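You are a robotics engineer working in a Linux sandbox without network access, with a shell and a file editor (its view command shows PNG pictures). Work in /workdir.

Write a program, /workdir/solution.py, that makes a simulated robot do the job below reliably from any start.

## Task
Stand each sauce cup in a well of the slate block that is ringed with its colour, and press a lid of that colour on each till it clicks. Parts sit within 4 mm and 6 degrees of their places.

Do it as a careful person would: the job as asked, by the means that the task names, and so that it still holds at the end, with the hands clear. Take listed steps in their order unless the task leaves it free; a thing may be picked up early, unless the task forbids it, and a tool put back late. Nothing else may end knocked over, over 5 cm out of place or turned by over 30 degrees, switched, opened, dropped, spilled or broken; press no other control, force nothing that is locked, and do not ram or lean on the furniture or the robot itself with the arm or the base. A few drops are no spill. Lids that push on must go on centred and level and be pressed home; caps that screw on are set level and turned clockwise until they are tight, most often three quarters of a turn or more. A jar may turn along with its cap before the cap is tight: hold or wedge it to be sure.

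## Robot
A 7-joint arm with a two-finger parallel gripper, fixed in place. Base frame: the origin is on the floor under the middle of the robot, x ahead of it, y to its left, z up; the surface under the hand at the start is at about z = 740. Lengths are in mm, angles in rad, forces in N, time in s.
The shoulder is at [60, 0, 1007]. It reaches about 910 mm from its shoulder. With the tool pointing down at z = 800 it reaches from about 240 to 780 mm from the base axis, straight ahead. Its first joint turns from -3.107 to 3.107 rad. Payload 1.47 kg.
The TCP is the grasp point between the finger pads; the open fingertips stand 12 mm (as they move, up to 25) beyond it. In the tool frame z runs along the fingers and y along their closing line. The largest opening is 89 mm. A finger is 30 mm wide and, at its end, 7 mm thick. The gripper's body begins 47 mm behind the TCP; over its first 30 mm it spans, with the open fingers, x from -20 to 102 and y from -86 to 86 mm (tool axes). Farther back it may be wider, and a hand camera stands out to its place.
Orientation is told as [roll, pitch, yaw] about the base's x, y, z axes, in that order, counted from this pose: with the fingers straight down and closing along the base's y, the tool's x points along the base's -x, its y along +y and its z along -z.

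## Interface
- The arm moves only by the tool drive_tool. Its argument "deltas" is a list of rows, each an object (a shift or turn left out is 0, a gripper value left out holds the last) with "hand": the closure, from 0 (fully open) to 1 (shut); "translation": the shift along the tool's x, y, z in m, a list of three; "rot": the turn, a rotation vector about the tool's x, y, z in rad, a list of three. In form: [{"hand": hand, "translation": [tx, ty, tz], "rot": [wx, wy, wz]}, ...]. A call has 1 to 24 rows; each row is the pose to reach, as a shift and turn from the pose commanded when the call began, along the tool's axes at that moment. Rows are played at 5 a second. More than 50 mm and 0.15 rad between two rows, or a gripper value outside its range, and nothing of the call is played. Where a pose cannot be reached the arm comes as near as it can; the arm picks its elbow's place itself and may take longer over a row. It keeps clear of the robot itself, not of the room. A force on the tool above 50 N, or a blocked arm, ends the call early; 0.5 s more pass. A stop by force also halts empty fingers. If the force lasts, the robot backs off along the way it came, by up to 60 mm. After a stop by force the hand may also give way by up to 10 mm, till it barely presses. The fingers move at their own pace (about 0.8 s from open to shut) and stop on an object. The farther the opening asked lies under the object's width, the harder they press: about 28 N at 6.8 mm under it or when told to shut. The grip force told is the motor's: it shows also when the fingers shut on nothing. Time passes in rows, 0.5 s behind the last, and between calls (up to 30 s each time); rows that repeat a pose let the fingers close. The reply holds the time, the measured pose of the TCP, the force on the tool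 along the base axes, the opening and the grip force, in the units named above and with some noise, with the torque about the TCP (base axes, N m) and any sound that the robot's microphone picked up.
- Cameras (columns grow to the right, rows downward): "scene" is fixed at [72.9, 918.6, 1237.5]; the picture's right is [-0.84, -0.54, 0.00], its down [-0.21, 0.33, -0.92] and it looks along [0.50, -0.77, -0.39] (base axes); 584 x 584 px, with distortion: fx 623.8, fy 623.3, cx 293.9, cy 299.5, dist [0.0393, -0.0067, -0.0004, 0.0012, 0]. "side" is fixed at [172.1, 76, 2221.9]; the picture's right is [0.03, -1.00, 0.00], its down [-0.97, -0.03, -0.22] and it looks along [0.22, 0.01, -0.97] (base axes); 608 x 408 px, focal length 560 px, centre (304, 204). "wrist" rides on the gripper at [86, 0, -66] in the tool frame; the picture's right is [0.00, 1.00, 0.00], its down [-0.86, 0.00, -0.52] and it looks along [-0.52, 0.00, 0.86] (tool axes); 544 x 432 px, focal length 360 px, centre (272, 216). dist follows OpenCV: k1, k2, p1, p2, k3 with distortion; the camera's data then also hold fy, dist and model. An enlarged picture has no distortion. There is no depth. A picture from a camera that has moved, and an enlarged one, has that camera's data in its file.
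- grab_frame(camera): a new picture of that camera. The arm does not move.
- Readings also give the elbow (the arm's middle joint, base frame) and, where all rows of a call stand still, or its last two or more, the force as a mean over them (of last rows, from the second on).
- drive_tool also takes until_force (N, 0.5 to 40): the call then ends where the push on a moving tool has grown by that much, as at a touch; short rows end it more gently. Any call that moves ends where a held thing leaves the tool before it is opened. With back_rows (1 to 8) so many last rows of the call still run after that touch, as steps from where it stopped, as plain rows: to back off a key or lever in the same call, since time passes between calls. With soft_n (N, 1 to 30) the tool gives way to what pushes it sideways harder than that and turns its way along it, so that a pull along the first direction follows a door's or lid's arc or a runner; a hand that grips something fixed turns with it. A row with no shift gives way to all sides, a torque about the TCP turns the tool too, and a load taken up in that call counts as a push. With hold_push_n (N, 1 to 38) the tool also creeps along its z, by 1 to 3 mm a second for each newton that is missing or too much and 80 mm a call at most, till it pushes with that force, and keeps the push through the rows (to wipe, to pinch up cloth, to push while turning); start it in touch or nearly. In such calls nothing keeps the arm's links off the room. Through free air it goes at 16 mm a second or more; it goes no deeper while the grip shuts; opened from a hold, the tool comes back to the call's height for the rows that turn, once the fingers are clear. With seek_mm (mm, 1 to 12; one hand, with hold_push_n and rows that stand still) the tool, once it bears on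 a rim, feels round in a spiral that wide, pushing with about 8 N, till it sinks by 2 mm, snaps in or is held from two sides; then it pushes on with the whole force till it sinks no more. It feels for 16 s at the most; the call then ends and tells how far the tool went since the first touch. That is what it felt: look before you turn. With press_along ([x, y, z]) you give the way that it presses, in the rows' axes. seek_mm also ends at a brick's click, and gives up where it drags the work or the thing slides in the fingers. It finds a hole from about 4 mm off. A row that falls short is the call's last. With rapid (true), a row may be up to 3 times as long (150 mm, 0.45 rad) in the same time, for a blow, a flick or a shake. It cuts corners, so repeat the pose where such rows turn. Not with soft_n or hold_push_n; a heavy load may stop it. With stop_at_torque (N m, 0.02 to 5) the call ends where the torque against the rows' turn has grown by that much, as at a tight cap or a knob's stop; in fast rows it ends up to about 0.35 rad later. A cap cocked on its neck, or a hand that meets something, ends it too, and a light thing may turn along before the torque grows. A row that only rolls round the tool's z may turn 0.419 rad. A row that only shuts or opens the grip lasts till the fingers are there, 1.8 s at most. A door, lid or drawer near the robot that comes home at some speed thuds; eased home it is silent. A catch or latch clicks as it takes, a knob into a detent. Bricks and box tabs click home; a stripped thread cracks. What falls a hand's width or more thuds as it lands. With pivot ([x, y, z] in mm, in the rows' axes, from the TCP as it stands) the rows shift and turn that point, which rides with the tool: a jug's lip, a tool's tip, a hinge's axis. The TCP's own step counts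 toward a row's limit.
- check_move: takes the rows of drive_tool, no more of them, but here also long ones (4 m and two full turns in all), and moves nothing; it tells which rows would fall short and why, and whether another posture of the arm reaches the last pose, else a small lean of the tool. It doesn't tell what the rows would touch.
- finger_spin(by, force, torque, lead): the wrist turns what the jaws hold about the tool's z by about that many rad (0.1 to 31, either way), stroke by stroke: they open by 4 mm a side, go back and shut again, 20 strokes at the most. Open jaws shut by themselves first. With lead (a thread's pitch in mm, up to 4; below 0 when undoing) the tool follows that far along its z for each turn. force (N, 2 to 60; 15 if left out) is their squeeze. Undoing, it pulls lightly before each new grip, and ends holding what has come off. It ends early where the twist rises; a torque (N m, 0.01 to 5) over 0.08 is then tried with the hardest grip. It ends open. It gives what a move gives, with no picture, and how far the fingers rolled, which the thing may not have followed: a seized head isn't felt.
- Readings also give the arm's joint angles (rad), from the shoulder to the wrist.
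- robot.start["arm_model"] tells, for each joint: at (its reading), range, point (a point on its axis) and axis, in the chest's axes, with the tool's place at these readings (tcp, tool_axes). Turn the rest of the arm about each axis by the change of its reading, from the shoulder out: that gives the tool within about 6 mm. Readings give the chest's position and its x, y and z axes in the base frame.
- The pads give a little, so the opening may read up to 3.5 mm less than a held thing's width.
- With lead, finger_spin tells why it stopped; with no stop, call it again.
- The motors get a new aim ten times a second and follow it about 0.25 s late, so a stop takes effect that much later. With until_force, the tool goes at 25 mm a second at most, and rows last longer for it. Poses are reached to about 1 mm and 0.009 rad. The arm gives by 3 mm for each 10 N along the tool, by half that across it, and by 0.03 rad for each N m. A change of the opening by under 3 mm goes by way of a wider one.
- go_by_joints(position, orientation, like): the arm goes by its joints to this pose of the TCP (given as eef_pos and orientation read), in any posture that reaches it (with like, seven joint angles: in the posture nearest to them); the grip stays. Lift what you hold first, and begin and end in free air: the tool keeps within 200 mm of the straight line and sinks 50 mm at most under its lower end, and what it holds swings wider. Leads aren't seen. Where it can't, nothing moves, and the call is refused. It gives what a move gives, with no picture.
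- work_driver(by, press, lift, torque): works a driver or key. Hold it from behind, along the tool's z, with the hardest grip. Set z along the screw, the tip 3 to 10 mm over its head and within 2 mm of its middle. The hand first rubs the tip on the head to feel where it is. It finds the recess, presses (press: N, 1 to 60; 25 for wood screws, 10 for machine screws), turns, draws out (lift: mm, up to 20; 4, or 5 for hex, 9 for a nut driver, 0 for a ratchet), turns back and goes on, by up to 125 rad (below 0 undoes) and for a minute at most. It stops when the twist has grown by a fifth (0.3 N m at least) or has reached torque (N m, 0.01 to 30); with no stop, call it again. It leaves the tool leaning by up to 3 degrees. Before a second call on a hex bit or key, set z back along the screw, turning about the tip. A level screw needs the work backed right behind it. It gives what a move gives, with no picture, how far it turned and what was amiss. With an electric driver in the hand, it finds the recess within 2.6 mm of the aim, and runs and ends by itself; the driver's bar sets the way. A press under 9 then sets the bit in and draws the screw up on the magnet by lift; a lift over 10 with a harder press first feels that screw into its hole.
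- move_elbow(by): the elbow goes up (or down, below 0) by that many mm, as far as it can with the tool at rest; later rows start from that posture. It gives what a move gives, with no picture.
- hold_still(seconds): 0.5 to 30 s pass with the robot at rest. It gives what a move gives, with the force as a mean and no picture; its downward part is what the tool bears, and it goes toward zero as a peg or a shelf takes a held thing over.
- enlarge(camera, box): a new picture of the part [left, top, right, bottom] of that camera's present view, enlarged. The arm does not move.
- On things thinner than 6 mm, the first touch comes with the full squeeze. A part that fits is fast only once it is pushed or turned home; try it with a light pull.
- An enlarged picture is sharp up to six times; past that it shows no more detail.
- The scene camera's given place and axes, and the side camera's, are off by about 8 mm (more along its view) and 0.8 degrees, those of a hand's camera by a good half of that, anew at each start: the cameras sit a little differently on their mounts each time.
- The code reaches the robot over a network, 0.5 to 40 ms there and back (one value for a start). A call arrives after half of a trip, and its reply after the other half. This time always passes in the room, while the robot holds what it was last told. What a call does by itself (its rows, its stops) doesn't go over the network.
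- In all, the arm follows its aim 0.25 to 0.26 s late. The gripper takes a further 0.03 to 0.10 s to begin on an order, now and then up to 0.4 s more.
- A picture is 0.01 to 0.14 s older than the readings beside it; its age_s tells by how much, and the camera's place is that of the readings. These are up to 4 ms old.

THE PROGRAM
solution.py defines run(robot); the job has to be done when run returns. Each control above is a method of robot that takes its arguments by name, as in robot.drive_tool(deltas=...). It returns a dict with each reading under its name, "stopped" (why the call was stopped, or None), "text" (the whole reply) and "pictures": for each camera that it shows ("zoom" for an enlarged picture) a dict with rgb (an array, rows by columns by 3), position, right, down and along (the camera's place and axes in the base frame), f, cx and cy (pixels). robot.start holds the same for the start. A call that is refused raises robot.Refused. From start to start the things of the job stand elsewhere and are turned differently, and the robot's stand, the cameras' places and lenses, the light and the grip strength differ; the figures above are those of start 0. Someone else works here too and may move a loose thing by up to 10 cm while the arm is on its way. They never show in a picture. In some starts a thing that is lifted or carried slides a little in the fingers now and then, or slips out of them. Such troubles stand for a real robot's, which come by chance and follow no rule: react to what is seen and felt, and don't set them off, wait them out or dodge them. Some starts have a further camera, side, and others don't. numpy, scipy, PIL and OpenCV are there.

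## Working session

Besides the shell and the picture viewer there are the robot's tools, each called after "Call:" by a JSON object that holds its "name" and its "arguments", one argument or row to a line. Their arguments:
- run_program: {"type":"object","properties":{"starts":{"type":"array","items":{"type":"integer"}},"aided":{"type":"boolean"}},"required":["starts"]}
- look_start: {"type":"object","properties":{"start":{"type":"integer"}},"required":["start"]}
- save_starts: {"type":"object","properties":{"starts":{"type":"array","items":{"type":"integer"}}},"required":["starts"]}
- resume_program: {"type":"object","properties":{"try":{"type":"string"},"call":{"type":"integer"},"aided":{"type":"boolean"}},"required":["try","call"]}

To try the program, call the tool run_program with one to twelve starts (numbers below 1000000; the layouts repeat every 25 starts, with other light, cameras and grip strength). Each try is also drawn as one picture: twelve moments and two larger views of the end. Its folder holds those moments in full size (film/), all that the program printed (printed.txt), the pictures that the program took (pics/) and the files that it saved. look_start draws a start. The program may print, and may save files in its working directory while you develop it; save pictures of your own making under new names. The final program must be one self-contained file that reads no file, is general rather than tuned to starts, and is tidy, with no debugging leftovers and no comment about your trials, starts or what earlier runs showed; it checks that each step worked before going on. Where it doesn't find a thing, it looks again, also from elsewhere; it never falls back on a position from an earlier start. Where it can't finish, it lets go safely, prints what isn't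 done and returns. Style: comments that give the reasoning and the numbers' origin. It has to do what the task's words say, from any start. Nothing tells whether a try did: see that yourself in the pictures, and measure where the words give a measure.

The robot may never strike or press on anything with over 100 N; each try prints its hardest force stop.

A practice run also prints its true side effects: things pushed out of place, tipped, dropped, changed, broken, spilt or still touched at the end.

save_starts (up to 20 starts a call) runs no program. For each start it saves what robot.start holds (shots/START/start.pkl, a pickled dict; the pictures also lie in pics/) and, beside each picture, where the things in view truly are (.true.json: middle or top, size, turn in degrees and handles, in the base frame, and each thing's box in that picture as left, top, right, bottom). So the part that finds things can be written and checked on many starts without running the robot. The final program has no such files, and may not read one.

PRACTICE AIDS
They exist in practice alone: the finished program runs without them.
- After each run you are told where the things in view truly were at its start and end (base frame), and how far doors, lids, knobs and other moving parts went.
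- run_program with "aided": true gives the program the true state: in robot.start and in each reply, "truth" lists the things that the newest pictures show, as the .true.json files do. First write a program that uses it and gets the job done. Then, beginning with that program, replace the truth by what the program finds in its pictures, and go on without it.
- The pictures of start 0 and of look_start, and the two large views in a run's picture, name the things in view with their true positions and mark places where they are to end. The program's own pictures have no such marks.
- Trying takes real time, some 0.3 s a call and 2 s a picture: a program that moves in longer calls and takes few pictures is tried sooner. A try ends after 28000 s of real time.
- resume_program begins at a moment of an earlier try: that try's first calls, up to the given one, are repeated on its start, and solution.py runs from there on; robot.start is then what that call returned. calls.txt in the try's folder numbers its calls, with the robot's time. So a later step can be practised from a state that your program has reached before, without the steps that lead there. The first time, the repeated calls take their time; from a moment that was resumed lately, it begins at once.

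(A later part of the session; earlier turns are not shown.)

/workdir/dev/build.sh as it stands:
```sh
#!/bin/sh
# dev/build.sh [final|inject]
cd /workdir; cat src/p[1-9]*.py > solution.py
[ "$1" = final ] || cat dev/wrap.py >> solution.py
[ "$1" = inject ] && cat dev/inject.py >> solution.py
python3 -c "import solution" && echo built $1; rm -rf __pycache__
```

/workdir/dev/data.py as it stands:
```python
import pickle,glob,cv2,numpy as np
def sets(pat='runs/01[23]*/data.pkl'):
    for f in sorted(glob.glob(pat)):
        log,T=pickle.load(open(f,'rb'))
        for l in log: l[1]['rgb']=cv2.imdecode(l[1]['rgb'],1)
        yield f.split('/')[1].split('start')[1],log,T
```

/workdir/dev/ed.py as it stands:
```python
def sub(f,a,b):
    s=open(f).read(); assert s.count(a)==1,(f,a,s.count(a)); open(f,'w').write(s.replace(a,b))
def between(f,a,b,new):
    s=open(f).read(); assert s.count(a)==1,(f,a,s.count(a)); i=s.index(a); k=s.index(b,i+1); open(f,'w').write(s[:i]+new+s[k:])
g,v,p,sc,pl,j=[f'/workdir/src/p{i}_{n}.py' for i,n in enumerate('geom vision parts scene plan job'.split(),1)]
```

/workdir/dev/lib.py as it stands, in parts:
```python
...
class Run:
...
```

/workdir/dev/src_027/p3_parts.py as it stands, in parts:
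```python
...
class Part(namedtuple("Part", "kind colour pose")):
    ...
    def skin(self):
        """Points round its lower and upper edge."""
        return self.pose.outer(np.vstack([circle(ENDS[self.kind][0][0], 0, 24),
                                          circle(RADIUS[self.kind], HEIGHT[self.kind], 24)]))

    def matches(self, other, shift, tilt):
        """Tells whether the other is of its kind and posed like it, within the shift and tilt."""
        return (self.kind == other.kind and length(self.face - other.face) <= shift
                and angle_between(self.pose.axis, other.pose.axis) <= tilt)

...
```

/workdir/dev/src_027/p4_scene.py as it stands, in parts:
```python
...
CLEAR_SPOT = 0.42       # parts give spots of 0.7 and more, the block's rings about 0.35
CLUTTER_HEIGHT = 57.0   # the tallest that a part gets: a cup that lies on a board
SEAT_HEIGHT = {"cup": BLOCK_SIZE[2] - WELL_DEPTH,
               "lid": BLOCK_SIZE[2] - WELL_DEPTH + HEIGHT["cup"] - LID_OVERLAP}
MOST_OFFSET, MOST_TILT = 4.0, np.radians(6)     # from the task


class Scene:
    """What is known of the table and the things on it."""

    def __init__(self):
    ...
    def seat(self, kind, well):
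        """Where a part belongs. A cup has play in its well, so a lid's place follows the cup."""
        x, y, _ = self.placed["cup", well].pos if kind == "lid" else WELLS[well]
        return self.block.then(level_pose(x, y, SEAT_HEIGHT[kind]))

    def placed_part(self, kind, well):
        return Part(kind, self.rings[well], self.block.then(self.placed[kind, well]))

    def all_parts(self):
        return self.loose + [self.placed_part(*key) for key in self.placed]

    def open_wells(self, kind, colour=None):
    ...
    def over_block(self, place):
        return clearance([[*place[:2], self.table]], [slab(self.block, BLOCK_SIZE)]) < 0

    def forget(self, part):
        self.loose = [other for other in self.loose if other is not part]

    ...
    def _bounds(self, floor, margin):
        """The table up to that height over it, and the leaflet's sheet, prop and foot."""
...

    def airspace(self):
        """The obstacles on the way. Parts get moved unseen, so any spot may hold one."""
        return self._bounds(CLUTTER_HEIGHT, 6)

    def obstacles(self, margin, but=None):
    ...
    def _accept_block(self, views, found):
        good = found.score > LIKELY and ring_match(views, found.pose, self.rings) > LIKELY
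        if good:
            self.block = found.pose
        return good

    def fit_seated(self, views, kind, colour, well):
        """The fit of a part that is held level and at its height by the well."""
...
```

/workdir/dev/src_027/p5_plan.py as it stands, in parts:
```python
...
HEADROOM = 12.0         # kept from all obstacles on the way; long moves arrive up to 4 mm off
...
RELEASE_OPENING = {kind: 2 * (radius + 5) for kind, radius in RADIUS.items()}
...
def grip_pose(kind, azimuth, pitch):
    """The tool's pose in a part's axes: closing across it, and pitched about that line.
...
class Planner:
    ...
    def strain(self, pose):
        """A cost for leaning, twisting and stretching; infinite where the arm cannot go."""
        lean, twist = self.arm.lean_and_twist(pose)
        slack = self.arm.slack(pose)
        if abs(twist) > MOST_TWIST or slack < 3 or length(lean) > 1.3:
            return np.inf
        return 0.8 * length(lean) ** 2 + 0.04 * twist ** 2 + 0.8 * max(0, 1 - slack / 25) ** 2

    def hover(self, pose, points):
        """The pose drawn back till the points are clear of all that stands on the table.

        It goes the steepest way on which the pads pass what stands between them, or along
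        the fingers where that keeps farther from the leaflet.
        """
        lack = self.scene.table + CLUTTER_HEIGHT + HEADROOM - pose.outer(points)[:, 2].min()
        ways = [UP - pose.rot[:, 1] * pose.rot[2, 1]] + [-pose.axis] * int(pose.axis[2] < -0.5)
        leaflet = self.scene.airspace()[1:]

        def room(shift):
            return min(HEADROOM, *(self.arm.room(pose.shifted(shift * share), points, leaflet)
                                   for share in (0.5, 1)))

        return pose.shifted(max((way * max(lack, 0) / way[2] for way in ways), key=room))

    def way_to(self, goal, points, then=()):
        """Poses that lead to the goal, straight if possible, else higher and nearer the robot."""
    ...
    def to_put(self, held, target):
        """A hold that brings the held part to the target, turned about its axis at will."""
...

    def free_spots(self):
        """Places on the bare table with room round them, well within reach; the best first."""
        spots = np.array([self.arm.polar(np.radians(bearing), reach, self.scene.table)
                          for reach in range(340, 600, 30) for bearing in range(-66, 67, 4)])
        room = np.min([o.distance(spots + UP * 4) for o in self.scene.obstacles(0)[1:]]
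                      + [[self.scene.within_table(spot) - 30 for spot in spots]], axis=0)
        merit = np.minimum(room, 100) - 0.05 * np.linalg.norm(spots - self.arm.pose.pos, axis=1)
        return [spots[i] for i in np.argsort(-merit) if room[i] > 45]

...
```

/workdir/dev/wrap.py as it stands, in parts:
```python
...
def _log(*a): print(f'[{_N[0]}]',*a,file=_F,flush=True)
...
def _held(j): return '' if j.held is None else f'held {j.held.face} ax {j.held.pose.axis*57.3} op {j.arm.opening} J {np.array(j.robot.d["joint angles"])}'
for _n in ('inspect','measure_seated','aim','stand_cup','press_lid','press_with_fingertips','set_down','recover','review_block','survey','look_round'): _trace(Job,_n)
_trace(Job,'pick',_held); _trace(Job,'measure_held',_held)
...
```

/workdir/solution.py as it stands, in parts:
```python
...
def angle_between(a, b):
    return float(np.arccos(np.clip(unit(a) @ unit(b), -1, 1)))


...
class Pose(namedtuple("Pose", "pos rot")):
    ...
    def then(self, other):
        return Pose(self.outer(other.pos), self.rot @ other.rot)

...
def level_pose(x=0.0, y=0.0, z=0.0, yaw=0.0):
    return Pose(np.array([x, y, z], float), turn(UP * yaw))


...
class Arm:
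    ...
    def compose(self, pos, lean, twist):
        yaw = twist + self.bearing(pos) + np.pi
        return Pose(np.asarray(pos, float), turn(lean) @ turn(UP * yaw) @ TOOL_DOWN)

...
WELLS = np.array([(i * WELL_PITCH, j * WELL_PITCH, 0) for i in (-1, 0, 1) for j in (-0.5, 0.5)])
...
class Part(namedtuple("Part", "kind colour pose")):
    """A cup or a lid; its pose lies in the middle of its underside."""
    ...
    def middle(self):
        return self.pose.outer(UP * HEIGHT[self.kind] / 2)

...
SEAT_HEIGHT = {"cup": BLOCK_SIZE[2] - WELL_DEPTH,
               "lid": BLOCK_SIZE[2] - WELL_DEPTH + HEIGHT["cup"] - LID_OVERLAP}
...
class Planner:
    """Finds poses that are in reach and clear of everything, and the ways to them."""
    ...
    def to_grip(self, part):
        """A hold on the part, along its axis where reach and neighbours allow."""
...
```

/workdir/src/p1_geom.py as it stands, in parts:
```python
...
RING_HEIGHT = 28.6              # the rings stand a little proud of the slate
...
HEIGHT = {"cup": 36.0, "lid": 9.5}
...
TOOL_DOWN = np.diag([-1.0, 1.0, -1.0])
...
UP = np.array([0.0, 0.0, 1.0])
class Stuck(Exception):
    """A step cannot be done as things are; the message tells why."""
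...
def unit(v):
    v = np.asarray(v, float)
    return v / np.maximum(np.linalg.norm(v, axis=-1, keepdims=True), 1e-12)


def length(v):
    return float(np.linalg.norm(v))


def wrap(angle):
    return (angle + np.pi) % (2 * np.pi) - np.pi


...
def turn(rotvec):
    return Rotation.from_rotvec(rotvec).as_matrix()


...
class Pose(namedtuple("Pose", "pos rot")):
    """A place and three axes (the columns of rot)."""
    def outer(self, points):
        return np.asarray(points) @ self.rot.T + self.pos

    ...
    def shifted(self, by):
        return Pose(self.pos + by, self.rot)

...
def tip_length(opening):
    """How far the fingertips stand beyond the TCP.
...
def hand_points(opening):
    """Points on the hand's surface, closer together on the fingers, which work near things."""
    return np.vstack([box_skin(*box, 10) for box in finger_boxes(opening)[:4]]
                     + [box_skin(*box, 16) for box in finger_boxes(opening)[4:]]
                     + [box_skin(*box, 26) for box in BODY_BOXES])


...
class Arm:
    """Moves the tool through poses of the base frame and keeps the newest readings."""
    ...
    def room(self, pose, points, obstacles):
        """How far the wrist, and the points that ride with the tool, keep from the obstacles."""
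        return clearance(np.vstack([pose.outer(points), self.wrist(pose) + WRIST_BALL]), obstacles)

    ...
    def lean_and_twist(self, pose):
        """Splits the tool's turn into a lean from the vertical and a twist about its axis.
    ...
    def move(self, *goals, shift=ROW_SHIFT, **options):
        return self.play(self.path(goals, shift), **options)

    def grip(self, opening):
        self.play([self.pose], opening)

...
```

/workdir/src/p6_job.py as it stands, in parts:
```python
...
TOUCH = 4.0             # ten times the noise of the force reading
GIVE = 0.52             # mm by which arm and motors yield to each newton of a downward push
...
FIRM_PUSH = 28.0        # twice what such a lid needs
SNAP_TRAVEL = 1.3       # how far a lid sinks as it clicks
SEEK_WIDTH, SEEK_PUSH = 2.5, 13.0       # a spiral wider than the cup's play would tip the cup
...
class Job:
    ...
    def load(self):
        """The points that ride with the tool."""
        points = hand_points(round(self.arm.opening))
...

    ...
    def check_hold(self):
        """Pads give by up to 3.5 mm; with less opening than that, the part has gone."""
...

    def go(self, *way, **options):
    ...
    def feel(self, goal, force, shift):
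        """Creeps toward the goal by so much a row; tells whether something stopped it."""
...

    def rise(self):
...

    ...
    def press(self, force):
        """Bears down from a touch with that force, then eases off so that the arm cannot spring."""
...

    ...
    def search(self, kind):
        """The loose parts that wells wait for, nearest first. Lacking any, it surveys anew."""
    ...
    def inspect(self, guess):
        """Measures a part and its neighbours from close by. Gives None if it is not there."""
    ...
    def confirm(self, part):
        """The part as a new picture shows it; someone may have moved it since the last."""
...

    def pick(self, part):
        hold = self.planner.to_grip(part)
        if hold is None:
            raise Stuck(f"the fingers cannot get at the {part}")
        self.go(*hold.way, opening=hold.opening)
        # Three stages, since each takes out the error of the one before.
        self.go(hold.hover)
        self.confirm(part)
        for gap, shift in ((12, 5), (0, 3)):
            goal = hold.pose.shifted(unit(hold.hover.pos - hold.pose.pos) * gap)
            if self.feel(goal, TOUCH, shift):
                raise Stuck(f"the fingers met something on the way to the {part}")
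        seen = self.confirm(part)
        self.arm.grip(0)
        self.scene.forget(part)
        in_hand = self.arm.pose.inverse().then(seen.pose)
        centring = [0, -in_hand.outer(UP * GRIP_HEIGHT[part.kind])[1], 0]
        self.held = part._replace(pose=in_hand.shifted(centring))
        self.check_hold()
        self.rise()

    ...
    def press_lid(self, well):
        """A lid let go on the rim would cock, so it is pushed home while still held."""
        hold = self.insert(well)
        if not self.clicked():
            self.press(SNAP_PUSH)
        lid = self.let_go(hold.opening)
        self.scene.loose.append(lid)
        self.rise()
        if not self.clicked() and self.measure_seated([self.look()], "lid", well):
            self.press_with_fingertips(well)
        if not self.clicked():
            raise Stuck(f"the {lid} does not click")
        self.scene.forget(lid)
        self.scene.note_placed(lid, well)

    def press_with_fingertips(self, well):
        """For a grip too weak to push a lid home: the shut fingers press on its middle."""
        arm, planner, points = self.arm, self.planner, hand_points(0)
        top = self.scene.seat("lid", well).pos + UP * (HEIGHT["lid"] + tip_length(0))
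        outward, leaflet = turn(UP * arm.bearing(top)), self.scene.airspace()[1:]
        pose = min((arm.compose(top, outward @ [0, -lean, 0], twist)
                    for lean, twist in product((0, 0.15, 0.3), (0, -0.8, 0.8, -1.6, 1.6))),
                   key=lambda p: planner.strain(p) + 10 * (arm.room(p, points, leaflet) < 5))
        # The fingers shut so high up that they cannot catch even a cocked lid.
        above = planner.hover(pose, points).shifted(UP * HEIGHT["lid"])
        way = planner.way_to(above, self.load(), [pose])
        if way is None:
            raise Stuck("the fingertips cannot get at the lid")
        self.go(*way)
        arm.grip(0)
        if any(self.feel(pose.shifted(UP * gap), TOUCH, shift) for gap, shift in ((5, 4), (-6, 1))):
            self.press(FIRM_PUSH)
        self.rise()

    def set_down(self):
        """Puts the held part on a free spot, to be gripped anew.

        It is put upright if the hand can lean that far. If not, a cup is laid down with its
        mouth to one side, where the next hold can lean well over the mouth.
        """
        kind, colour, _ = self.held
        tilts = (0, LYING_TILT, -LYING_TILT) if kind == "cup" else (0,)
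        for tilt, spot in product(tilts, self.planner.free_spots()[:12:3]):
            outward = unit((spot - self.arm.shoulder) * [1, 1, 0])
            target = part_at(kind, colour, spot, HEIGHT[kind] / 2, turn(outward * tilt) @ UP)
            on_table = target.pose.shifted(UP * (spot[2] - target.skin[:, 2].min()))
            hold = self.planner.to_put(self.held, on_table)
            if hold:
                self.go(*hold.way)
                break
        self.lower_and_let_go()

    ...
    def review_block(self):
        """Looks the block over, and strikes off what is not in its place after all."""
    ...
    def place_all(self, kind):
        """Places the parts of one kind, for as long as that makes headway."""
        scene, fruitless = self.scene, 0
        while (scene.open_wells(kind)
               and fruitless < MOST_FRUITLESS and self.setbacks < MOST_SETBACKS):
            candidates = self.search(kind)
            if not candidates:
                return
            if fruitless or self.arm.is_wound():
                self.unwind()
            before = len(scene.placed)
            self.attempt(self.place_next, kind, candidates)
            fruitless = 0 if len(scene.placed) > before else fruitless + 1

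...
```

```bash
cd /workdir
grep -h "28.00, 1\]" runs/033_*/log.txt | sed 's/lean.*, \([12][68].00\)/ \1/' | cut -c1-130; f=runs/033_start262/log.txt; n=$(grep -n "INJECT drop red lid" $f | cut -d: -f1); tail -n +$n $f | grep "!!\|truth\|inspect\|to_grip\|pick\|set_down\|review\|press_lid\|-> False  " | grep -v "board\|leaflet" | cut -c1-150 | awk '/truth/{t=$0; k=$3$4$5; if(k!=pk && pt)print pt; pt=t; pk=k; next}{if(pt)print pt; pt=""; pk=""; print}' | head -90
```

```text
[581] feel [[615.1  87.7 801.3]  28.00, 1] -> False at [615.8  88.1 815.3] ['snap'] op 0.1 F 23.4 0.0s
[847] feel [[703.   82.1 801.1]  28.00, 1] -> False at [703.9  82.3 815.5] ['snap'] op 0.0 F 21.4 0.0s
[336] feel [[566.5  38.1 801.6]  28.00, 1] -> True at [566.7  38.1 815.7] ['snap'] op 0.1 F 3.7 0.0s
[365] !! INJECT drop red lid [-17.6 -52.4  -0. ]
[366]       truth red cup lid (649.0, 193.0, 783.0) 23
[368] !! press_lid the red lid is not in the fingers
[379] inspect [red lid [650.7 184.5 745.8] T0.0] -> red lid [648.9 193.4 784.3] T22.7  12.3s
[379] to_grip [red lid [648.9 193.4 784.3] T22.7] -> None  4.5s
[379] !! pick the fingers cannot get at the red lid
[390] inspect [red lid [648.9 193.4 784.3] T22.7] -> red lid [648.7 193.4 784.4] T23.5  11.6s
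[390] to_grip [red lid [648.7 193.4 784.4] T23.5] -> None  3.6s
[390] !! pick the fingers cannot get at the red lid
[401] inspect [red lid [648.7 193.4 784.4] T23.5] -> red lid [648.8 193.1 784. ] T25.4  15.5s
[401] to_grip [red lid [648.8 193.1 784. ] T25.4] -> None  3.9s
[401] !! pick the fingers cannot get at the red lid
[412] inspect [yellow cup [700.5  80.4 766.1] T1.2] -> yellow cup [701.5  83.5 769.7] T1.2  6.7s
[413] to_grip [yellow cup [701.5  83.5 769.7] T1.2] -> Hold([699.2  83.1 800.4] lean9 tw0.18 sl117 op65.0 way1)  0.4s
[423]       truth mustard sauce cup (702.0, 87.0, 827.0) 0
[423] pick [yellow cup [701.5  83.5 769.7] T1.2] -> None held [ 0.1 -0.2 20.3] ax [  7.6   1.5 -56.8] op 47.7 J [ 0.2  0.6 -0.1  1.6  0.1  0.8 -0.2] 0
[428]       truth mustard sauce cup (430.0, 153.0, 758.0) 0
[429] set_down [] -> None  0.0s
[440] inspect [cream lid [611.  244.8 788.2] T0.5] -> cream lid [610.7 244.9 787.9] T0.1  14.9s
[441] to_grip [cream lid [610.7 244.9 787.9] T0.1] -> Hold([609.3 244.9 810.6] lean24 tw-0.41 sl209 op72.0 way1)  0.9s
[451]       truth tartar sauce cup (611.0, 245.0, 797.0) 0
[451]       truth cream cup lid (611.0, 245.0, 814.0) 0
[451] pick [cream lid [610.7 244.9 787.9] T0.1] -> None held [-6.7  0.  18.5] ax [ 23.3   0.1 -52.4] op 55.8 J [ 0.7  0.4 -0.3  2.1 -0.2  0.3  0.6] 1.
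[453]       truth hot sauce cup (641.0, 145.0, 789.0) 81
[453]       truth tartar sauce cup (577.0, 79.0, 799.0) 9
[453]       truth red cup lid (651.0, 195.0, 773.0) 0
[453]       truth cream cup lid (580.0, 79.0, 815.0) 9
[457]       truth tartar sauce cup (397.0, 34.0, 797.0) 0
[457]       truth cream cup lid (397.0, 34.0, 814.0) 0
[458]       truth tartar sauce cup (399.0, 35.0, 758.0) 0
[458]       truth cream cup lid (399.0, 35.0, 775.0) 0
[459]       truth tartar sauce cup (398.0, 35.0, 758.0) 0
[459]       truth cream cup lid (398.0, 35.0, 775.0) 0
[460] set_down [] -> None  0.0s
[503] !! aim the block is no longer where it was
[512] inspect [cream cup [619.9  80.8 772. ] T0.9] -> None  10.5s
[523] inspect [cream cup [700.9 148.4 818.1] T73.4] -> None  7.6s
[534] inspect [red lid [ 890.3 -105.4  748.8] T6.2] -> red lid [ 889.6 -105.9  746.1] T0.3  0.6s
[535] to_grip [red lid [ 889.6 -105.9  746.1] T0.3] -> Hold([ 884.3 -109.7  768.2] lean54 tw0.76 sl5 op66.0 way1)  0.6s
[545]       truth red cup lid (812.0, -162.0, 816.0) 0
[545] pick [red lid [ 889.6 -105.9  746.1] T0.3] -> None held [-10.1  -0.   16.6] ax [ 46.8  -0.2 -33.1] op 56.0 J [-0.6  1.   0.4  1.3  0.9  0.6 -1.8
[550]       truth red cup lid (518.0, -357.0, 745.0) 0
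[551] set_down [] -> None  0.1s
[559] measure_seated [[V105, V106], cup, 3] -> False  0.0s
[567] measure_seated [[V107, V108], cup, 3] -> False  0.0s
[567] measure_seated [[V105, V106], cup, 0] -> False  0.0s
[575] measure_seated [[V109, V110], cup, 0] -> False  0.0s
[575] measure_seated [[V105, V106], lid, 5] -> False  0.0s
[583] measure_seated [[V111, V112], lid, 5] -> False  0.0s
[583] review_block [] -> None  0.7s
[591] inspect [red cup [616.4 162.1 771.1] T0.0] -> red cup [639.6 145.4 787.8] T81.9  17.1s
[591] to_grip [red cup [639.6 145.4 787.8] T81.9] -> None  2.1s
[591] !! pick the fingers cannot get at the red cup
[602] inspect [red cup [639.6 145.4 787.8] T81.9] -> red cup [639.8 145.8 789. ] T81.0  6.9s
[602] to_grip [red cup [639.8 145.8 789. ] T81.0] -> None  2.0s
[602] !! pick the fingers cannot get at the red cup
[613] inspect [red cup [639.8 145.8 789. ] T81.0] -> red cup [640.8 146.3 789.5] T80.7  7.0s
[614] to_grip [red cup [640.8 146.3 789.5] T80.7] -> Hold([648.5 129.8 810.8] lean46 tw-1.12 sl251 op54.0 way1)  1.9s
[620]       truth hot sauce cup (641.0, 148.0, 789.0) 81
[620]       truth tartar sauce cup (620.0, 77.0, 770.0) 0
[620]       truth red cup lid (652.0, 197.0, 773.0) 0
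[623]       truth hot sauce cup (642.0, 149.0, 789.0) 81
[623]       truth red cup lid (652.0, 198.0, 773.0) 0
[624]       truth hot sauce cup (629.0, 135.0, 829.0) 81
[624] pick [red cup [640.8 146.3 789.5] T80.7] -> None held [-18.4   0.1  11.5] ax [50.  -0.6 27.9] op 47.4 J [ 1.   0.5 -0.9  2.1 -1.4  0.   2.7] 2.0
[629]       truth hot sauce cup (374.0, 280.0, 761.0) 80
[630] set_down [] -> None  0.1s
[641] inspect [red cup [371.6 279.3 762.1] T80.7] -> red cup [373.2 280.3 762.3] T80.9  4.1s
[642] to_grip [red cup [373.2 280.3 762.3] T80.9] -> Hold([393.4 256.7 773.1] lean32 tw-1.46 sl291 op65.0 way1)  0.6s
[652]       truth hot sauce cup (369.0, 275.0, 830.0) 81
[652] pick [red cup [373.2 280.3 762.3] T80.9] -> None held [-12.9  -0.   18.6] ax [ 43.2   0.1 -37.6] op 48.1 J [ 0.5  0.1 -0.1  2.3  0.7  0.9  0.7] 
[656]       truth hot sauce cup (360.0, 269.0, 758.0) 0
[658] set_down [] -> None  0.1s
[669] inspect [red cup [358.7 270.4 757.6] T0.1] -> red cup [359.8 269.5 759.7] T1.9  0.6s
[670] to_grip [red cup [359.8 269.5 759.7] T1.9] -> Hold([359.3 268.7 788.5] lean2 tw0.03 sl329 op65.0 way1)  0.3s
[680]       truth hot sauce cup (363.0, 269.0, 829.0) 0
[680] pick [red cup [359.8 269.5 759.7] T1.9] -> None held [ 0.6  0.  18.1] ax [ -1.5  -0.2 -57.3] op 48.4 J [ 0.7 -0.1  0.1  2.5  0.   0.7 -0.1] 0.4s
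[687]       truth hot sauce cup (616.0, 163.0, 771.0) 3
[687]       truth red cup lid (653.0, 198.0, 773.0) 0
[688]       truth hot sauce cup (617.0, 163.0, 770.0) 0
[699] inspect [yellow cup [430.  150.8 759.2] T0.5] -> yellow cup [430.4 152.7 759.7] T2.0  4.6s
[700] to_grip [yellow cup [430.4 152.7 759.7] T2.0] -> Hold([429.8 151.9 788.6] lean2 tw0.03 sl331 op65.0 way1)  0.4s
[710]       truth mustard sauce cup (430.0, 152.0, 828.0) 0
[710] pick [yellow cup [430.4 152.7 759.7] T2.0] -> None held [-0.6  0.  18.8] ax [ -1.8  -0.3 -57.3] op 48.0 J [ 0.4 -0.1 -0.1  2.5  0.   0.7 -0.1] 0
[717]       truth mustard sauce cup (702.0, 83.0, 771.0) 3
[729] measure_seated [[V137, V138], cup, 5] -> False  0.0s
[737] measure_seated [[V139, V140], cup, 5] -> False  0.0s
[737] review_block [] -> None  0.5s
[745] inspect [cream lid [398.4  35.  776.2] T0.3] -> cream lid [398.1  35.1 775.7] T0.1  4.4s
[746] to_grip [cream lid [398.1  35.1 775.7] T0.1] -> Hold([398.1  35.1 794.1] lean0 tw0.01 sl382 op72.0 way1)  0.3s
```

View /workdir/runs/033_start262/film.png

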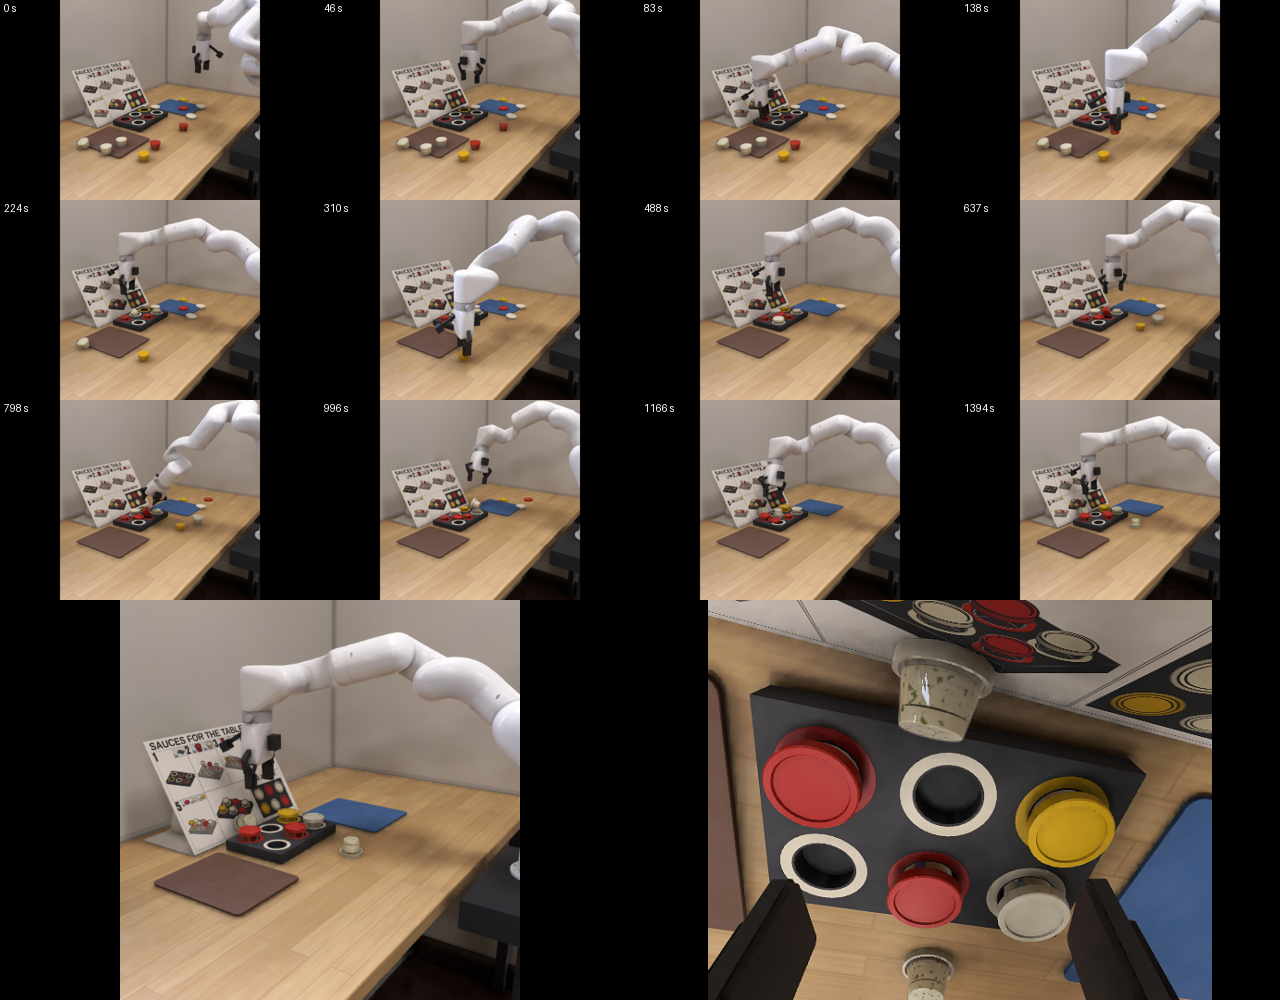

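```bash
cd /workdir && grep -n "INJECT" runs/033_start262/log.txt | cut -c1-90; python3 - <<'E'
import re,glob,pickle,numpy as np
n=0
for f in sorted(glob.glob('runs/0[123]*/log.txt')):
    t=open(f).read()
    if 'INJECT' in t or 'get_to_know' not in t: continue
    n+=1
    L=t.split('\n')
    for i,l in enumerate(L):
        if '!!' in l and 'lid is not in the fingers' in l:
            try: blk=pickle.load(open(f.replace('log.txt','views.pkl'),'rb'))[3]
            except Exception: continue
            m=next((re.search(r'-> \w+ lid \[(.*?)\] (T\S+)',x) for x in L[i:] if ' inspect ' in x and '-> None' not in x),None)
            if m: print(f[5:17],((np.array(m[1].split(),float)-blk[0])@blk[1]).round(),m[2])
print(n,'tries')
E
cat dev/lib.py | head -30; tail -3 runs/033_start274/calls.txt
```

```text
110:[161] !! INJECT drop cream cup [-12.   29.7   0. ]
285:[363] !! INJECT block
287:[365] !! INJECT drop red lid [-17.6 -52.4  -0. ]
638:[829] !! INJECT weak
023_start210 [-70. 321.   5.] T0.3
024_start201 [-178.   65.   11.] T13.3
032_start315 [-183. -131.    5.] T0.4
032_start317 [-325.   42.   13.] T0.4
032_start322 [-48. 139.   6.] T2.0
55 tries
import glob,sys,time
sys.path.insert(0,'/workdir/dev')
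from data import *
for f in sorted(glob.glob('/workdir/src/p[1-9]*.py')): exec(compile(open(f).read(),f,'exec'))
np.set_printoptions(suppress=True,precision=2,linewidth=200)
I3=Pose(np.zeros(3),np.eye(3))
def tile(v,c,parts=(),R=45,N=220,txt=''):
    c=np.array(c,float); px=v.project(c); r=R*v.focal/v.pose.inner(c)[2]
    M=np.array([[2*r/N,0,px[0]-r],[0,2*r/N,px[1]-r]])
    src=(v.rgb*(0.6+0.4*v.open[...,None])).astype(np.uint8)
    im=cv2.warpAffine(src,M,(N,N),flags=cv2.INTER_CUBIC|cv2.WARP_INVERSE_MAP)
    for p,col in zip(parts,((0,255,0),(0,255,255),(255,0,255))):
        for q in (v.project(p.pose.outer(part_outline(p.kind,True,p.pose,v)[0]))-px+r)*N/2/r:
            if 0<=q[0]<N-1 and 0<=q[1]<N-1: im[int(round(q[1])),int(round(q[0]))]=col
    cv2.putText(im,txt,(2,12),0,.4,(0,255,255))
    return im
def sheet(tiles,n=7,f='dev/m.png'):
    tiles=list(tiles); tiles+=[tiles[0]*0]*(-len(tiles)%n)
    cv2.imwrite(f,np.vstack([np.hstack(tiles[i:i+n]) for i in range(0,len(tiles),n)])[...,::-1])
class Run:
    def __init__(s,name):
        s.dir=glob.glob(f'/workdir/runs/{name}')[0]
        s.V,s.wood,e,b,L=pickle.load(open(s.dir+'/views.pkl','rb'))
        s.e=Pose(*e); s.block=b and Pose(*b); s.scene=Scene(); s.scene.leaflet=L and Pose(*L); s.scene.block=s.block
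    def __getitem__(s,i):
        n,p,t,o=s.V[i]; p=dict(p); p['rgb']=cv2.imdecode(p['rgb'],1)
        v=View(p,Pose(*t),o,s.e,s.wood); s.scene.mask_leaflet(v); v.call=n; return v
722 870.2 s drive_tool
723 871.2 s hold_still
724 871.2 s grab_frame
```

```bash
cd /workdir && python3 - <<'E'
import pickle,glob,numpy as np
b=pickle.load(open('runs/033_start274/views.pkl','rb'))[3]
s=pickle.load(open('shots/24/start.pkl','rb'))
am={k:np.array(v).tolist() for k,v in s['arm_model'].items()}
open('dev/armmodel.py','w').write(f'_AM={am!r}\n')
open('solution.py','w').write(open('src/p1_geom.py').read()+f'''
_AM={am!r}
B=Pose(np.array({b[0].tolist()}),np.array({b[1].tolist()}))
class R:
    def __init__(s,r): s.r=r; s.start=dict(r.start); s.start.setdefault('arm_model',_AM); s.Refused=r.Refused
    def __getattr__(s,n):
        def f(**k):
            s.d=getattr(s.r,n)(**k); return s.d
        return f
def run(robot):
    r=R(robot); a=Arm(r)
    def show(t):
        d=r.d; T=robot.grab_frame(camera='wrist')['truth']
        print(t,a.pose.pos,d['contact_force'],a.opening,(a.stopped or '')[:20],[(x['name'][:3],*map(int,x['centre']),x['tilt']) for x in T if length(np.array(x['centre'][:2])-gap[:2])<70 and ('sauce cup' in x['name'] or 'red' in x['name'])])
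    gap=min((B.outer([s*41,0,28]) for s in (1,-1)),key=lambda p:abs(p[1]+2))
    rots=[B.rot@turn(UP*k*np.pi/2)@TOOL_DOWN for k in range(4)]
    rot=min(rots,key=lambda q:abs(a.lean_and_twist(Pose(gap,q))[1]))
    P=lambda p,h,op:Pose(np.r_[p[:2],gap[2]+h+tip_length(op)],rot)
    off=np.array([607,-12,0])-gap*[1,1,0]
    a.move(P(gap,80,0),opening=0); a.move(P(gap+off/2,40,0)); a.move(P(gap+off/2,16,0),shift=4,until_force=4)
    a.move(P(gap+off/2,0,0),shift=1,until_force=4); show('touch')
    a.move(a.pose.shifted(-UP*3)); show('press')
    a.move(a.pose.shifted(-off),shift=2); show('drag')
    a.move(a.pose.shifted(UP*10)); a.move(P(gap,12,0)); a.move(P(gap,12,0)); show('up')
    a.grip(64); show('open')
    a.move(P(gap,2,56),shift=2,until_force=10); show('down')
    a.grip(0); show('grip')
    a.move(a.pose.shifted(UP*15),shift=2); show('lift')
    a.move(a.pose.shifted(UP*35),shift=3); show('lift')
''')
E
python3 -c "import solution" && echo built; rm -rf __pycache__
```

```text
built
```

Call:
{"name": "resume_program", "arguments": {
  "try": "033_start274",
  "call": 723,
  "aided": true
}}

```text
start 274: the program ran to its end; ended at 893 s after 23 calls; force stops 0; side effects: sauce lid is still touched; picture: runs/034_start274/film.png
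truly, at the start (base frame, mm): slate sauce block middle [608.0, -43.0, 754.0], turned -88.0 degrees; tartar sauce cup middle [751.0, 294.0, 762.0], turned 126.0 degrees; hot sauce cup middle [517.0, 309.0, 766.0], turned 70.0 degrees; tartar sauce cup middle [680.0, 172.0, 766.0], turned -174.0 degrees; mustard sauce cup middle [424.0, 102.0, 758.0], turned -113.0 degrees; tartar sauce cup middle [709.0, 409.0, 758.0], turned -41.0 degrees; hot sauce cup middle [596.0, 126.0, 766.0], turned -94.0 degrees; cream cup lid middle [427.0, -309.0, 745.0], turned 135.0 degrees; red cup lid middle [485.0, -422.0, 749.0], turned -111.0 degrees; cream cup lid middle [567.0, -431.0, 749.0], turned -100.0 degrees; yellow cup lid middle [426.0, -130.0, 745.0], turned -87.0 degrees; cream cup lid middle [740.0, -415.0, 749.0], turned -151.0 degrees; red cup lid middle [610.0, -356.0, 753.0], turned -90.0 degrees; blue lid board middle [610.0, -310.0, 744.0], turned -90.0 degrees
truly, at the end (base frame, mm): slate sauce block middle [609.0, -43.0, 754.0], turned -88.0 degrees; tartar sauce cup middle [566.0, -46.0, 770.0], turned 119.0 degrees; hot sauce cup middle [650.0, -40.0, 770.0], turned 58.0 degrees; tartar sauce cup middle [654.0, -123.0, 770.0], turned -173.0 degrees; mustard sauce cup middle [564.0, 39.0, 770.0], turned -104.0 degrees; tartar sauce cup middle [649.0, 42.0, 770.0], turned -54.0 degrees; hot sauce cup middle [572.0, -126.0, 770.0], turned -92.0 degrees; cream cup lid middle [649.0, 42.0, 787.0], turned 121.0 degrees; red cup lid middle [572.0, -126.0, 787.0], turned -112.0 degrees; cream cup lid middle [566.0, -46.0, 787.0], turned -109.0 degrees; yellow cup lid middle [564.0, 39.0, 787.0], turned -76.0 degrees; cream cup lid middle [654.0, -123.0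, 787.0], turned -152.0 degrees; red cup lid middle [607.0, -2.0, 822.0], turned -87.0 degrees; sauce cup leaflet middle [854.0, 10.0, 873.0], turned -88.0 degrees; brown cup board middle [610.0, 220.0, 744.0], turned -90.0 degrees; blue lid board middle [610.0, -310.0, 744.0], turned -90.0 degrees
touch [607.3  -7.3 801.8] [0.1, -0.4, 0.6] 0.1 stopped in row 12: t [('tar', 568, -44, 770, 0), ('hot', 650, -40, 770, 0), ('mus', 566, 38, 770, 0), ('tar', 648, 41, 770, 0), ('red', 607, -12, 773, 0)]
press [607.8  -7.3 801.7] [-2.6, -0.6, 5.4] 0.1  [('tar', 568, -44, 770, 0), ('hot', 650, -40, 770, 0), ('mus', 566, 38, 770, 0), ('tar', 648, 41, 770, 0), ('red', 608, -12, 773, 0)]
drag [608.6   0.9 801.7] [-0.7, -2.0, 5.7] 0.1  [('tar', 568, -44, 770, 0), ('hot', 650, -40, 770, 0), ('mus', 566, 38, 770, 0), ('tar', 648, 41, 770, 0), ('red', 609, -6, 773, 0)]
up [ 6.082e+02 -8.000e-01  8.055e+02] [0.5, 0.4, 0.1] 0.1  [('tar', 568, -44, 770, 0), ('hot', 650, -40, 770, 0), ('mus', 566, 38, 770, 0), ('tar', 648, 41, 770, 0), ('red', 608, -5, 773, 0)]
open [ 6.081e+02 -8.000e-01  8.055e+02] [0.7, -0.8, 0.0] 64.0  [('tar', 567, -46, 770, 0), ('hot', 650, -40, 770, 0), ('mus', 564, 39, 770, 0), ('tar', 649, 42, 770, 1), ('red', 608, -5, 773, 0)]
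down [608.1  -1.2 793.8] [-0.6, -0.5, -0.5] 64.0  [('tar', 566, -46, 770, 0), ('hot', 650, -40, 770, 0), ('mus', 564, 39, 770, 0), ('tar', 649, 42, 770, 0), ('red', 608, -5, 773, 0)]
grip [608.4  -1.4 794.5] [-0.6, 0.5, 2.9] 56.1  [('tar', 566, -46, 770, 0), ('hot', 650, -40, 770, 0), ('mus', 564, 39, 770, 0), ('tar', 649, 42, 770, 0), ('red', 608, -1, 773, 0)]
lift [607.6  -1.6 809.2] [0.4, 0.1, 1.1] 56.1  [('tar', 566, -46, 770, 0), ('hot', 650, -40, 770, 0), ('mus', 564, 39, 770, 0), ('tar', 649, 42, 770, 0), ('red', 607, -2, 788, 0)]
lift [607.   -1.5 843.4] [1.2, -0.5, 0.5] 56.1  [('tar', 566, -46, 770, 0), ('hot', 650, -40, 770, 0), ('mus', 564, 39, 770, 0), ('tar', 649, 42, 770, 0), ('red', 607, -2, 822, 0)]
```

```bash
cd /workdir
cat > dev/t_pocket.py <<'E'
from lib import *
s=pickle.load(open('/workdir/shots/24/start.pkl','rb'))
class R:
    start=s; Refused=Exception
    def check_move(s,**k): return {'text':''}
r=Run('033_start274'); sc=r.scene; sc.rings=['red']*6
a=Arm(R()); a.pose=a.compose([450,0,950],np.zeros(3),0); a.joints=[0]*7; P=Planner(a,sc)
for lids in (0,1):
    sc.placed={(k,w):level_pose(*WELLS[w][:2],SEAT_HEIGHT[k]) for w in range(6) for k in ('cup','lid')[:1+lids]}
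    for x,y in ((41,69),(41,75),(41,80),(41,-69),(41,-75),(41,-80),(110,0),(119,0)):
        p=Part('lid','red',sc.block.then(level_pose(x,y,28.6))); sc.loose=[p]
        h=P.to_grip(p)
        print(lids,(x,y),p.middle.round(),h and (round(np.degrees(angle_between(h.pose.axis,-UP))),h.opening,(h.pose.rot[:,1]@sc.block.rot).round(1)))
E
cd dev && python3 t_pocket.py
```

```text
0 (41, 69) [539.  -4. 774.] (0, 62.0, array([ 0.,  1., -0.]))
0 (41, 75) [533.  -4. 774.] (0, 62.0, array([ 0.,  1., -0.]))
0 (41, 80) [528.  -4. 774.] (0, 62.0, array([ 0.,  1., -0.]))
0 (41, -69) [677.   0. 774.] (0, 62.0, array([ 0.,  1., -0.]))
0 (41, -75) [683.   1. 774.] (0, 62.0, array([ 0.,  1., -0.]))
0 (41, -80) [688.   1. 774.] (0, 62.0, array([ 0.,  1., -0.]))
0 (110, 0) [605.  67. 774.] (0, 62.0, array([-1.,  0.,  0.]))
0 (119, 0) [605.  76. 774.] (0, 62.0, array([-1.,  0.,  0.]))
1 (41, 69) [539.  -4. 774.] None
1 (41, 75) [533.  -4. 774.] None
1 (41, 80) [528.  -4. 774.] None
1 (41, -69) [677.   0. 774.] None
1 (41, -75) [683.   1. 774.] None
1 (41, -80) [688.   1. 774.] None
1 (110, 0) [605.  67. 774.] None
1 (119, 0) [605.  76. 774.] None
```

```bash
cd /workdir/dev && cp -r ../src src_032 && python3 - <<'E'
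from ed import *
# scene
sub(sc,'''CLUTTER_HEIGHT = 57.0   # the tallest that a part gets: a cup that lies on a board
''','''CLUTTER_HEIGHT = 57.0   # the tallest that a part gets off the block: a cup that lies on a board
''')
sub(sc,'''np.radians(6)     # from the task
''','''np.radians(6)     # from the task
# Where a fallen lid has room to lie flat: halfway between wells, and 8 mm within the block's
# edge. Each y axis runs between two wells.
POCKETS = ([level_pose(x, y, RING_HEIGHT) for x in (-41, 41) for y in (-77, 0, 77)]
           + [level_pose(x, 0, RING_HEIGHT, np.pi / 2) for x in (-117, 117)])
''')
sub(sc,'''    def all_parts(self):
        return self.loose + [self.placed_part(*key) for key in self.placed]
''','''    def placed_parts(self):
        return [self.placed_part(*key) for key in self.placed]

    def all_parts(self):
        return self.loose + self.placed_parts()
''')
sub(sc,'''    def forget(self, part):''','''    def pocket_near(self, place):
        return min(map(self.block.then, POCKETS), key=lambda pocket: length(pocket.pos - place))

    def forget(self, part):''')
sub(sc,'''    def airspace(self):
        """The obstacles on the way. Parts get moved unseen, so any spot may hold one."""
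        return self._bounds(CLUTTER_HEIGHT, 6)
''','''    def clutter(self):
        """How high over the table parts may reach."""
        return max([CLUTTER_HEIGHT] + [p.skin[:, 2].max() - self.table for p in self.loose
                                       if self.over_block(p.middle)])

    def airspace(self):
        """The obstacles on the way. Parts get moved unseen, so any spot may hold one."""
        return self._bounds(self.clutter(), 6)
''')
sub(sc,'''            self.block = found.pose
''','''            self.block = found.pose
            self.loose = [p for p in self.loose if not any(
                p.matches(placed, 2 * MOST_OFFSET, MOST_TILT) for placed in self.placed_parts())]
''')
# plan
sub(pl,"self.scene.table + CLUTTER_HEIGHT + HEADROOM","self.scene.table + self.scene.clutter() + HEADROOM")
sub(pl,'''    def free_spots(self):''','''    def to_touch(self, spot, yaws):
        """The pose with the shut fingers upright on the spot, turned by one of the yaws from it."""
        tips, leaflet = spot.shifted(UP * tip_length(0)), self.scene.airspace()[1:]
        poses = [Pose(tips.pos, tips.rot @ turn(UP * yaw) @ TOOL_DOWN) for yaw in yaws]
        return min((pose for pose in poses if self.strain(pose) < np.inf
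                    and self.arm.room(pose, hand_points(0), leaflet) > 5),
                   key=self.strain, default=None)

    def free_spots(self):''')
# job
sub(j,'''SNAP_TRAVEL = 1.3 ''','''DRAG_PUSH = 5.0         # enough for the fingertips to slide a lid over the slate
DRAG_LAG = 3.0          # the arm yields by so much before the lid follows
SNAP_TRAVEL = 1.3 ''')
between(j,'    def pick(self, part):','        seen = self.confirm(part)\n        self.arm.grip(0)','''    def reach_for(self, part, hold):
        self.go(*hold.way, opening=hold.opening)
        # Three stages, since each takes out the error of the one before.
        self.go(hold.hover)
        self.confirm(part)
        for gap, shift in ((12, 5), (0, 3)):
            goal = hold.pose.shifted(unit(hold.hover.pos - hold.pose.pos) * gap)
            if self.feel(goal, TOUCH, shift):
                raise Stuck(f"the fingers met something on the way to the {part}")

    def touch(self, spot, yaws):
        """Sets the shut fingertips on a spot of a lid's top."""
        planner = self.planner
        pose = planner.to_touch(spot, yaws)
        # The fingers shut so high up that they cannot catch even a cocked lid.
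        above = pose and planner.hover(pose, hand_points(0)).shifted(UP * HEIGHT["lid"])
        way = above and planner.way_to(above, self.load(), [pose])
        if not way:
            raise Stuck("the fingertips cannot get at the lid")
        self.go(*way)
        self.arm.grip(0)
        if not any(self.feel(pose.shifted(UP * gap), TOUCH, shift)
                   for gap, shift in ((22, 5), (10, 4), (-10, 1))):
            raise Stuck("the fingertips do not meet the lid")

    def fish_for(self, lid):
        """Gets the fingers round a lid that has fallen among the cups; gives it as it then lies.

        Open fingers cannot come down there. Shut, they slide it to where it lies flat; as they
        open over it, they ease the cups aside within the play that these have in their wells.
        """
        arm, pocket = self.arm, self.scene.pocket_near(lid.middle)
        for _ in range(4):
            offset = (lid.middle - pocket.pos) * [1, 1, 0]
            self.touch(Pose(lid.face - offset / 2, pocket.rot), (0, np.pi))
            if length(offset) < MOST_OFFSET and lid.tilt < MOST_TILT:
                around = Pose(pocket.then(grip_pose("lid", 0, 0)).pos, arm.pose.rot)
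                self.go(Pose(np.r_[pocket.pos[:2], arm.pose.pos[2] + 3], around.rot))
                arm.grip(RELEASE_OPENING["lid"] + MOST_OFFSET)
                if self.feel(around, 2 * TOUCH, 2):
                    break
                return lid
            self.go(arm.pose.shifted(-UP * GIVE * DRAG_PUSH))
            self.feel(arm.pose.shifted(-offset - unit(offset) * DRAG_LAG), 2 * TOUCH, 2)
            self.rise()
            lid = self.inspect(lid)
            if lid is None:
                break
        raise Stuck("a lid does not come free from among the cups")

    def pick(self, part):
        hold = self.planner.to_grip(part)
        if hold:
            self.reach_for(part, hold)
        elif part.kind == "lid" and self.scene.over_block(part.middle):
            part = self.fish_for(part)
        else:
            raise Stuck(f"the fingers cannot get at the {part}")
''')
between(j,'    def press_with_fingertips(self, well):','    def set_down(self):','')
sub(j,'''            self.press_with_fingertips(well)
''','''            # The grip was too weak to push it home, so the fingertips press on its middle.
            top = self.scene.seat("lid", well).shifted(UP * HEIGHT["lid"])
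            self.touch(top, np.radians(range(0, 360, 45)))
            self.press(FIRM_PUSH)
            self.rise()
''')
sub(j,'''            candidates = self.search(kind)
''','''            # If the block has been moved, the parts in it are seen anew and counted twice.
            if len(scene.all_parts()) > 2 * len(WELLS):
                self.review_block()
            candidates = self.search(kind)
''')
sub('/workdir/dev/wrap.py',"'press_with_fingertips'","'touch','fish_for'")
open('/workdir/dev/inject_all.py','w').write(open('/workdir/dev/inject.py').read())
open('/workdir/dev/inject.py','w').write('''
# ---- dev fault injection: drop most lids somewhere over the block
_rng=np.random.default_rng(); _done=set()
_aim0=Job.aim
def _aim(self,well):
    n=sum(k=='lid' for k,_ in self.scene.placed)
    if self.held.kind=='lid' and n not in _done:
        hold=self.planner.to_put(self.held,self.scene.seat('lid',well))
        if hold:
            _done.add(n); q=_rng.uniform(-1,1,2)*[110,70]
            at=(self.scene.block.outer([*q,0])-self.scene.seat('lid',well).pos)*[1,1,0]
            way=self.planner.way_to(hold.hover.shifted(at),self.load())
            if way and self.arm.room(way[-1],self.load(),self.scene.airspace())>8:
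                self.go(*way); _log('!! INJECT drop',self.held,q)
                self.arm.grip(72); self.arm.move(self.arm.pose.shifted(UP*30)); self.arm.grip(0); self.check_hold()
    return _aim0(self,well)
Job.aim=_aim
''')
E
cd ..; awk 'length>100{print FILENAME": "FNR}' src/*.py; dev/build.sh inject
```

```text
built inject
```

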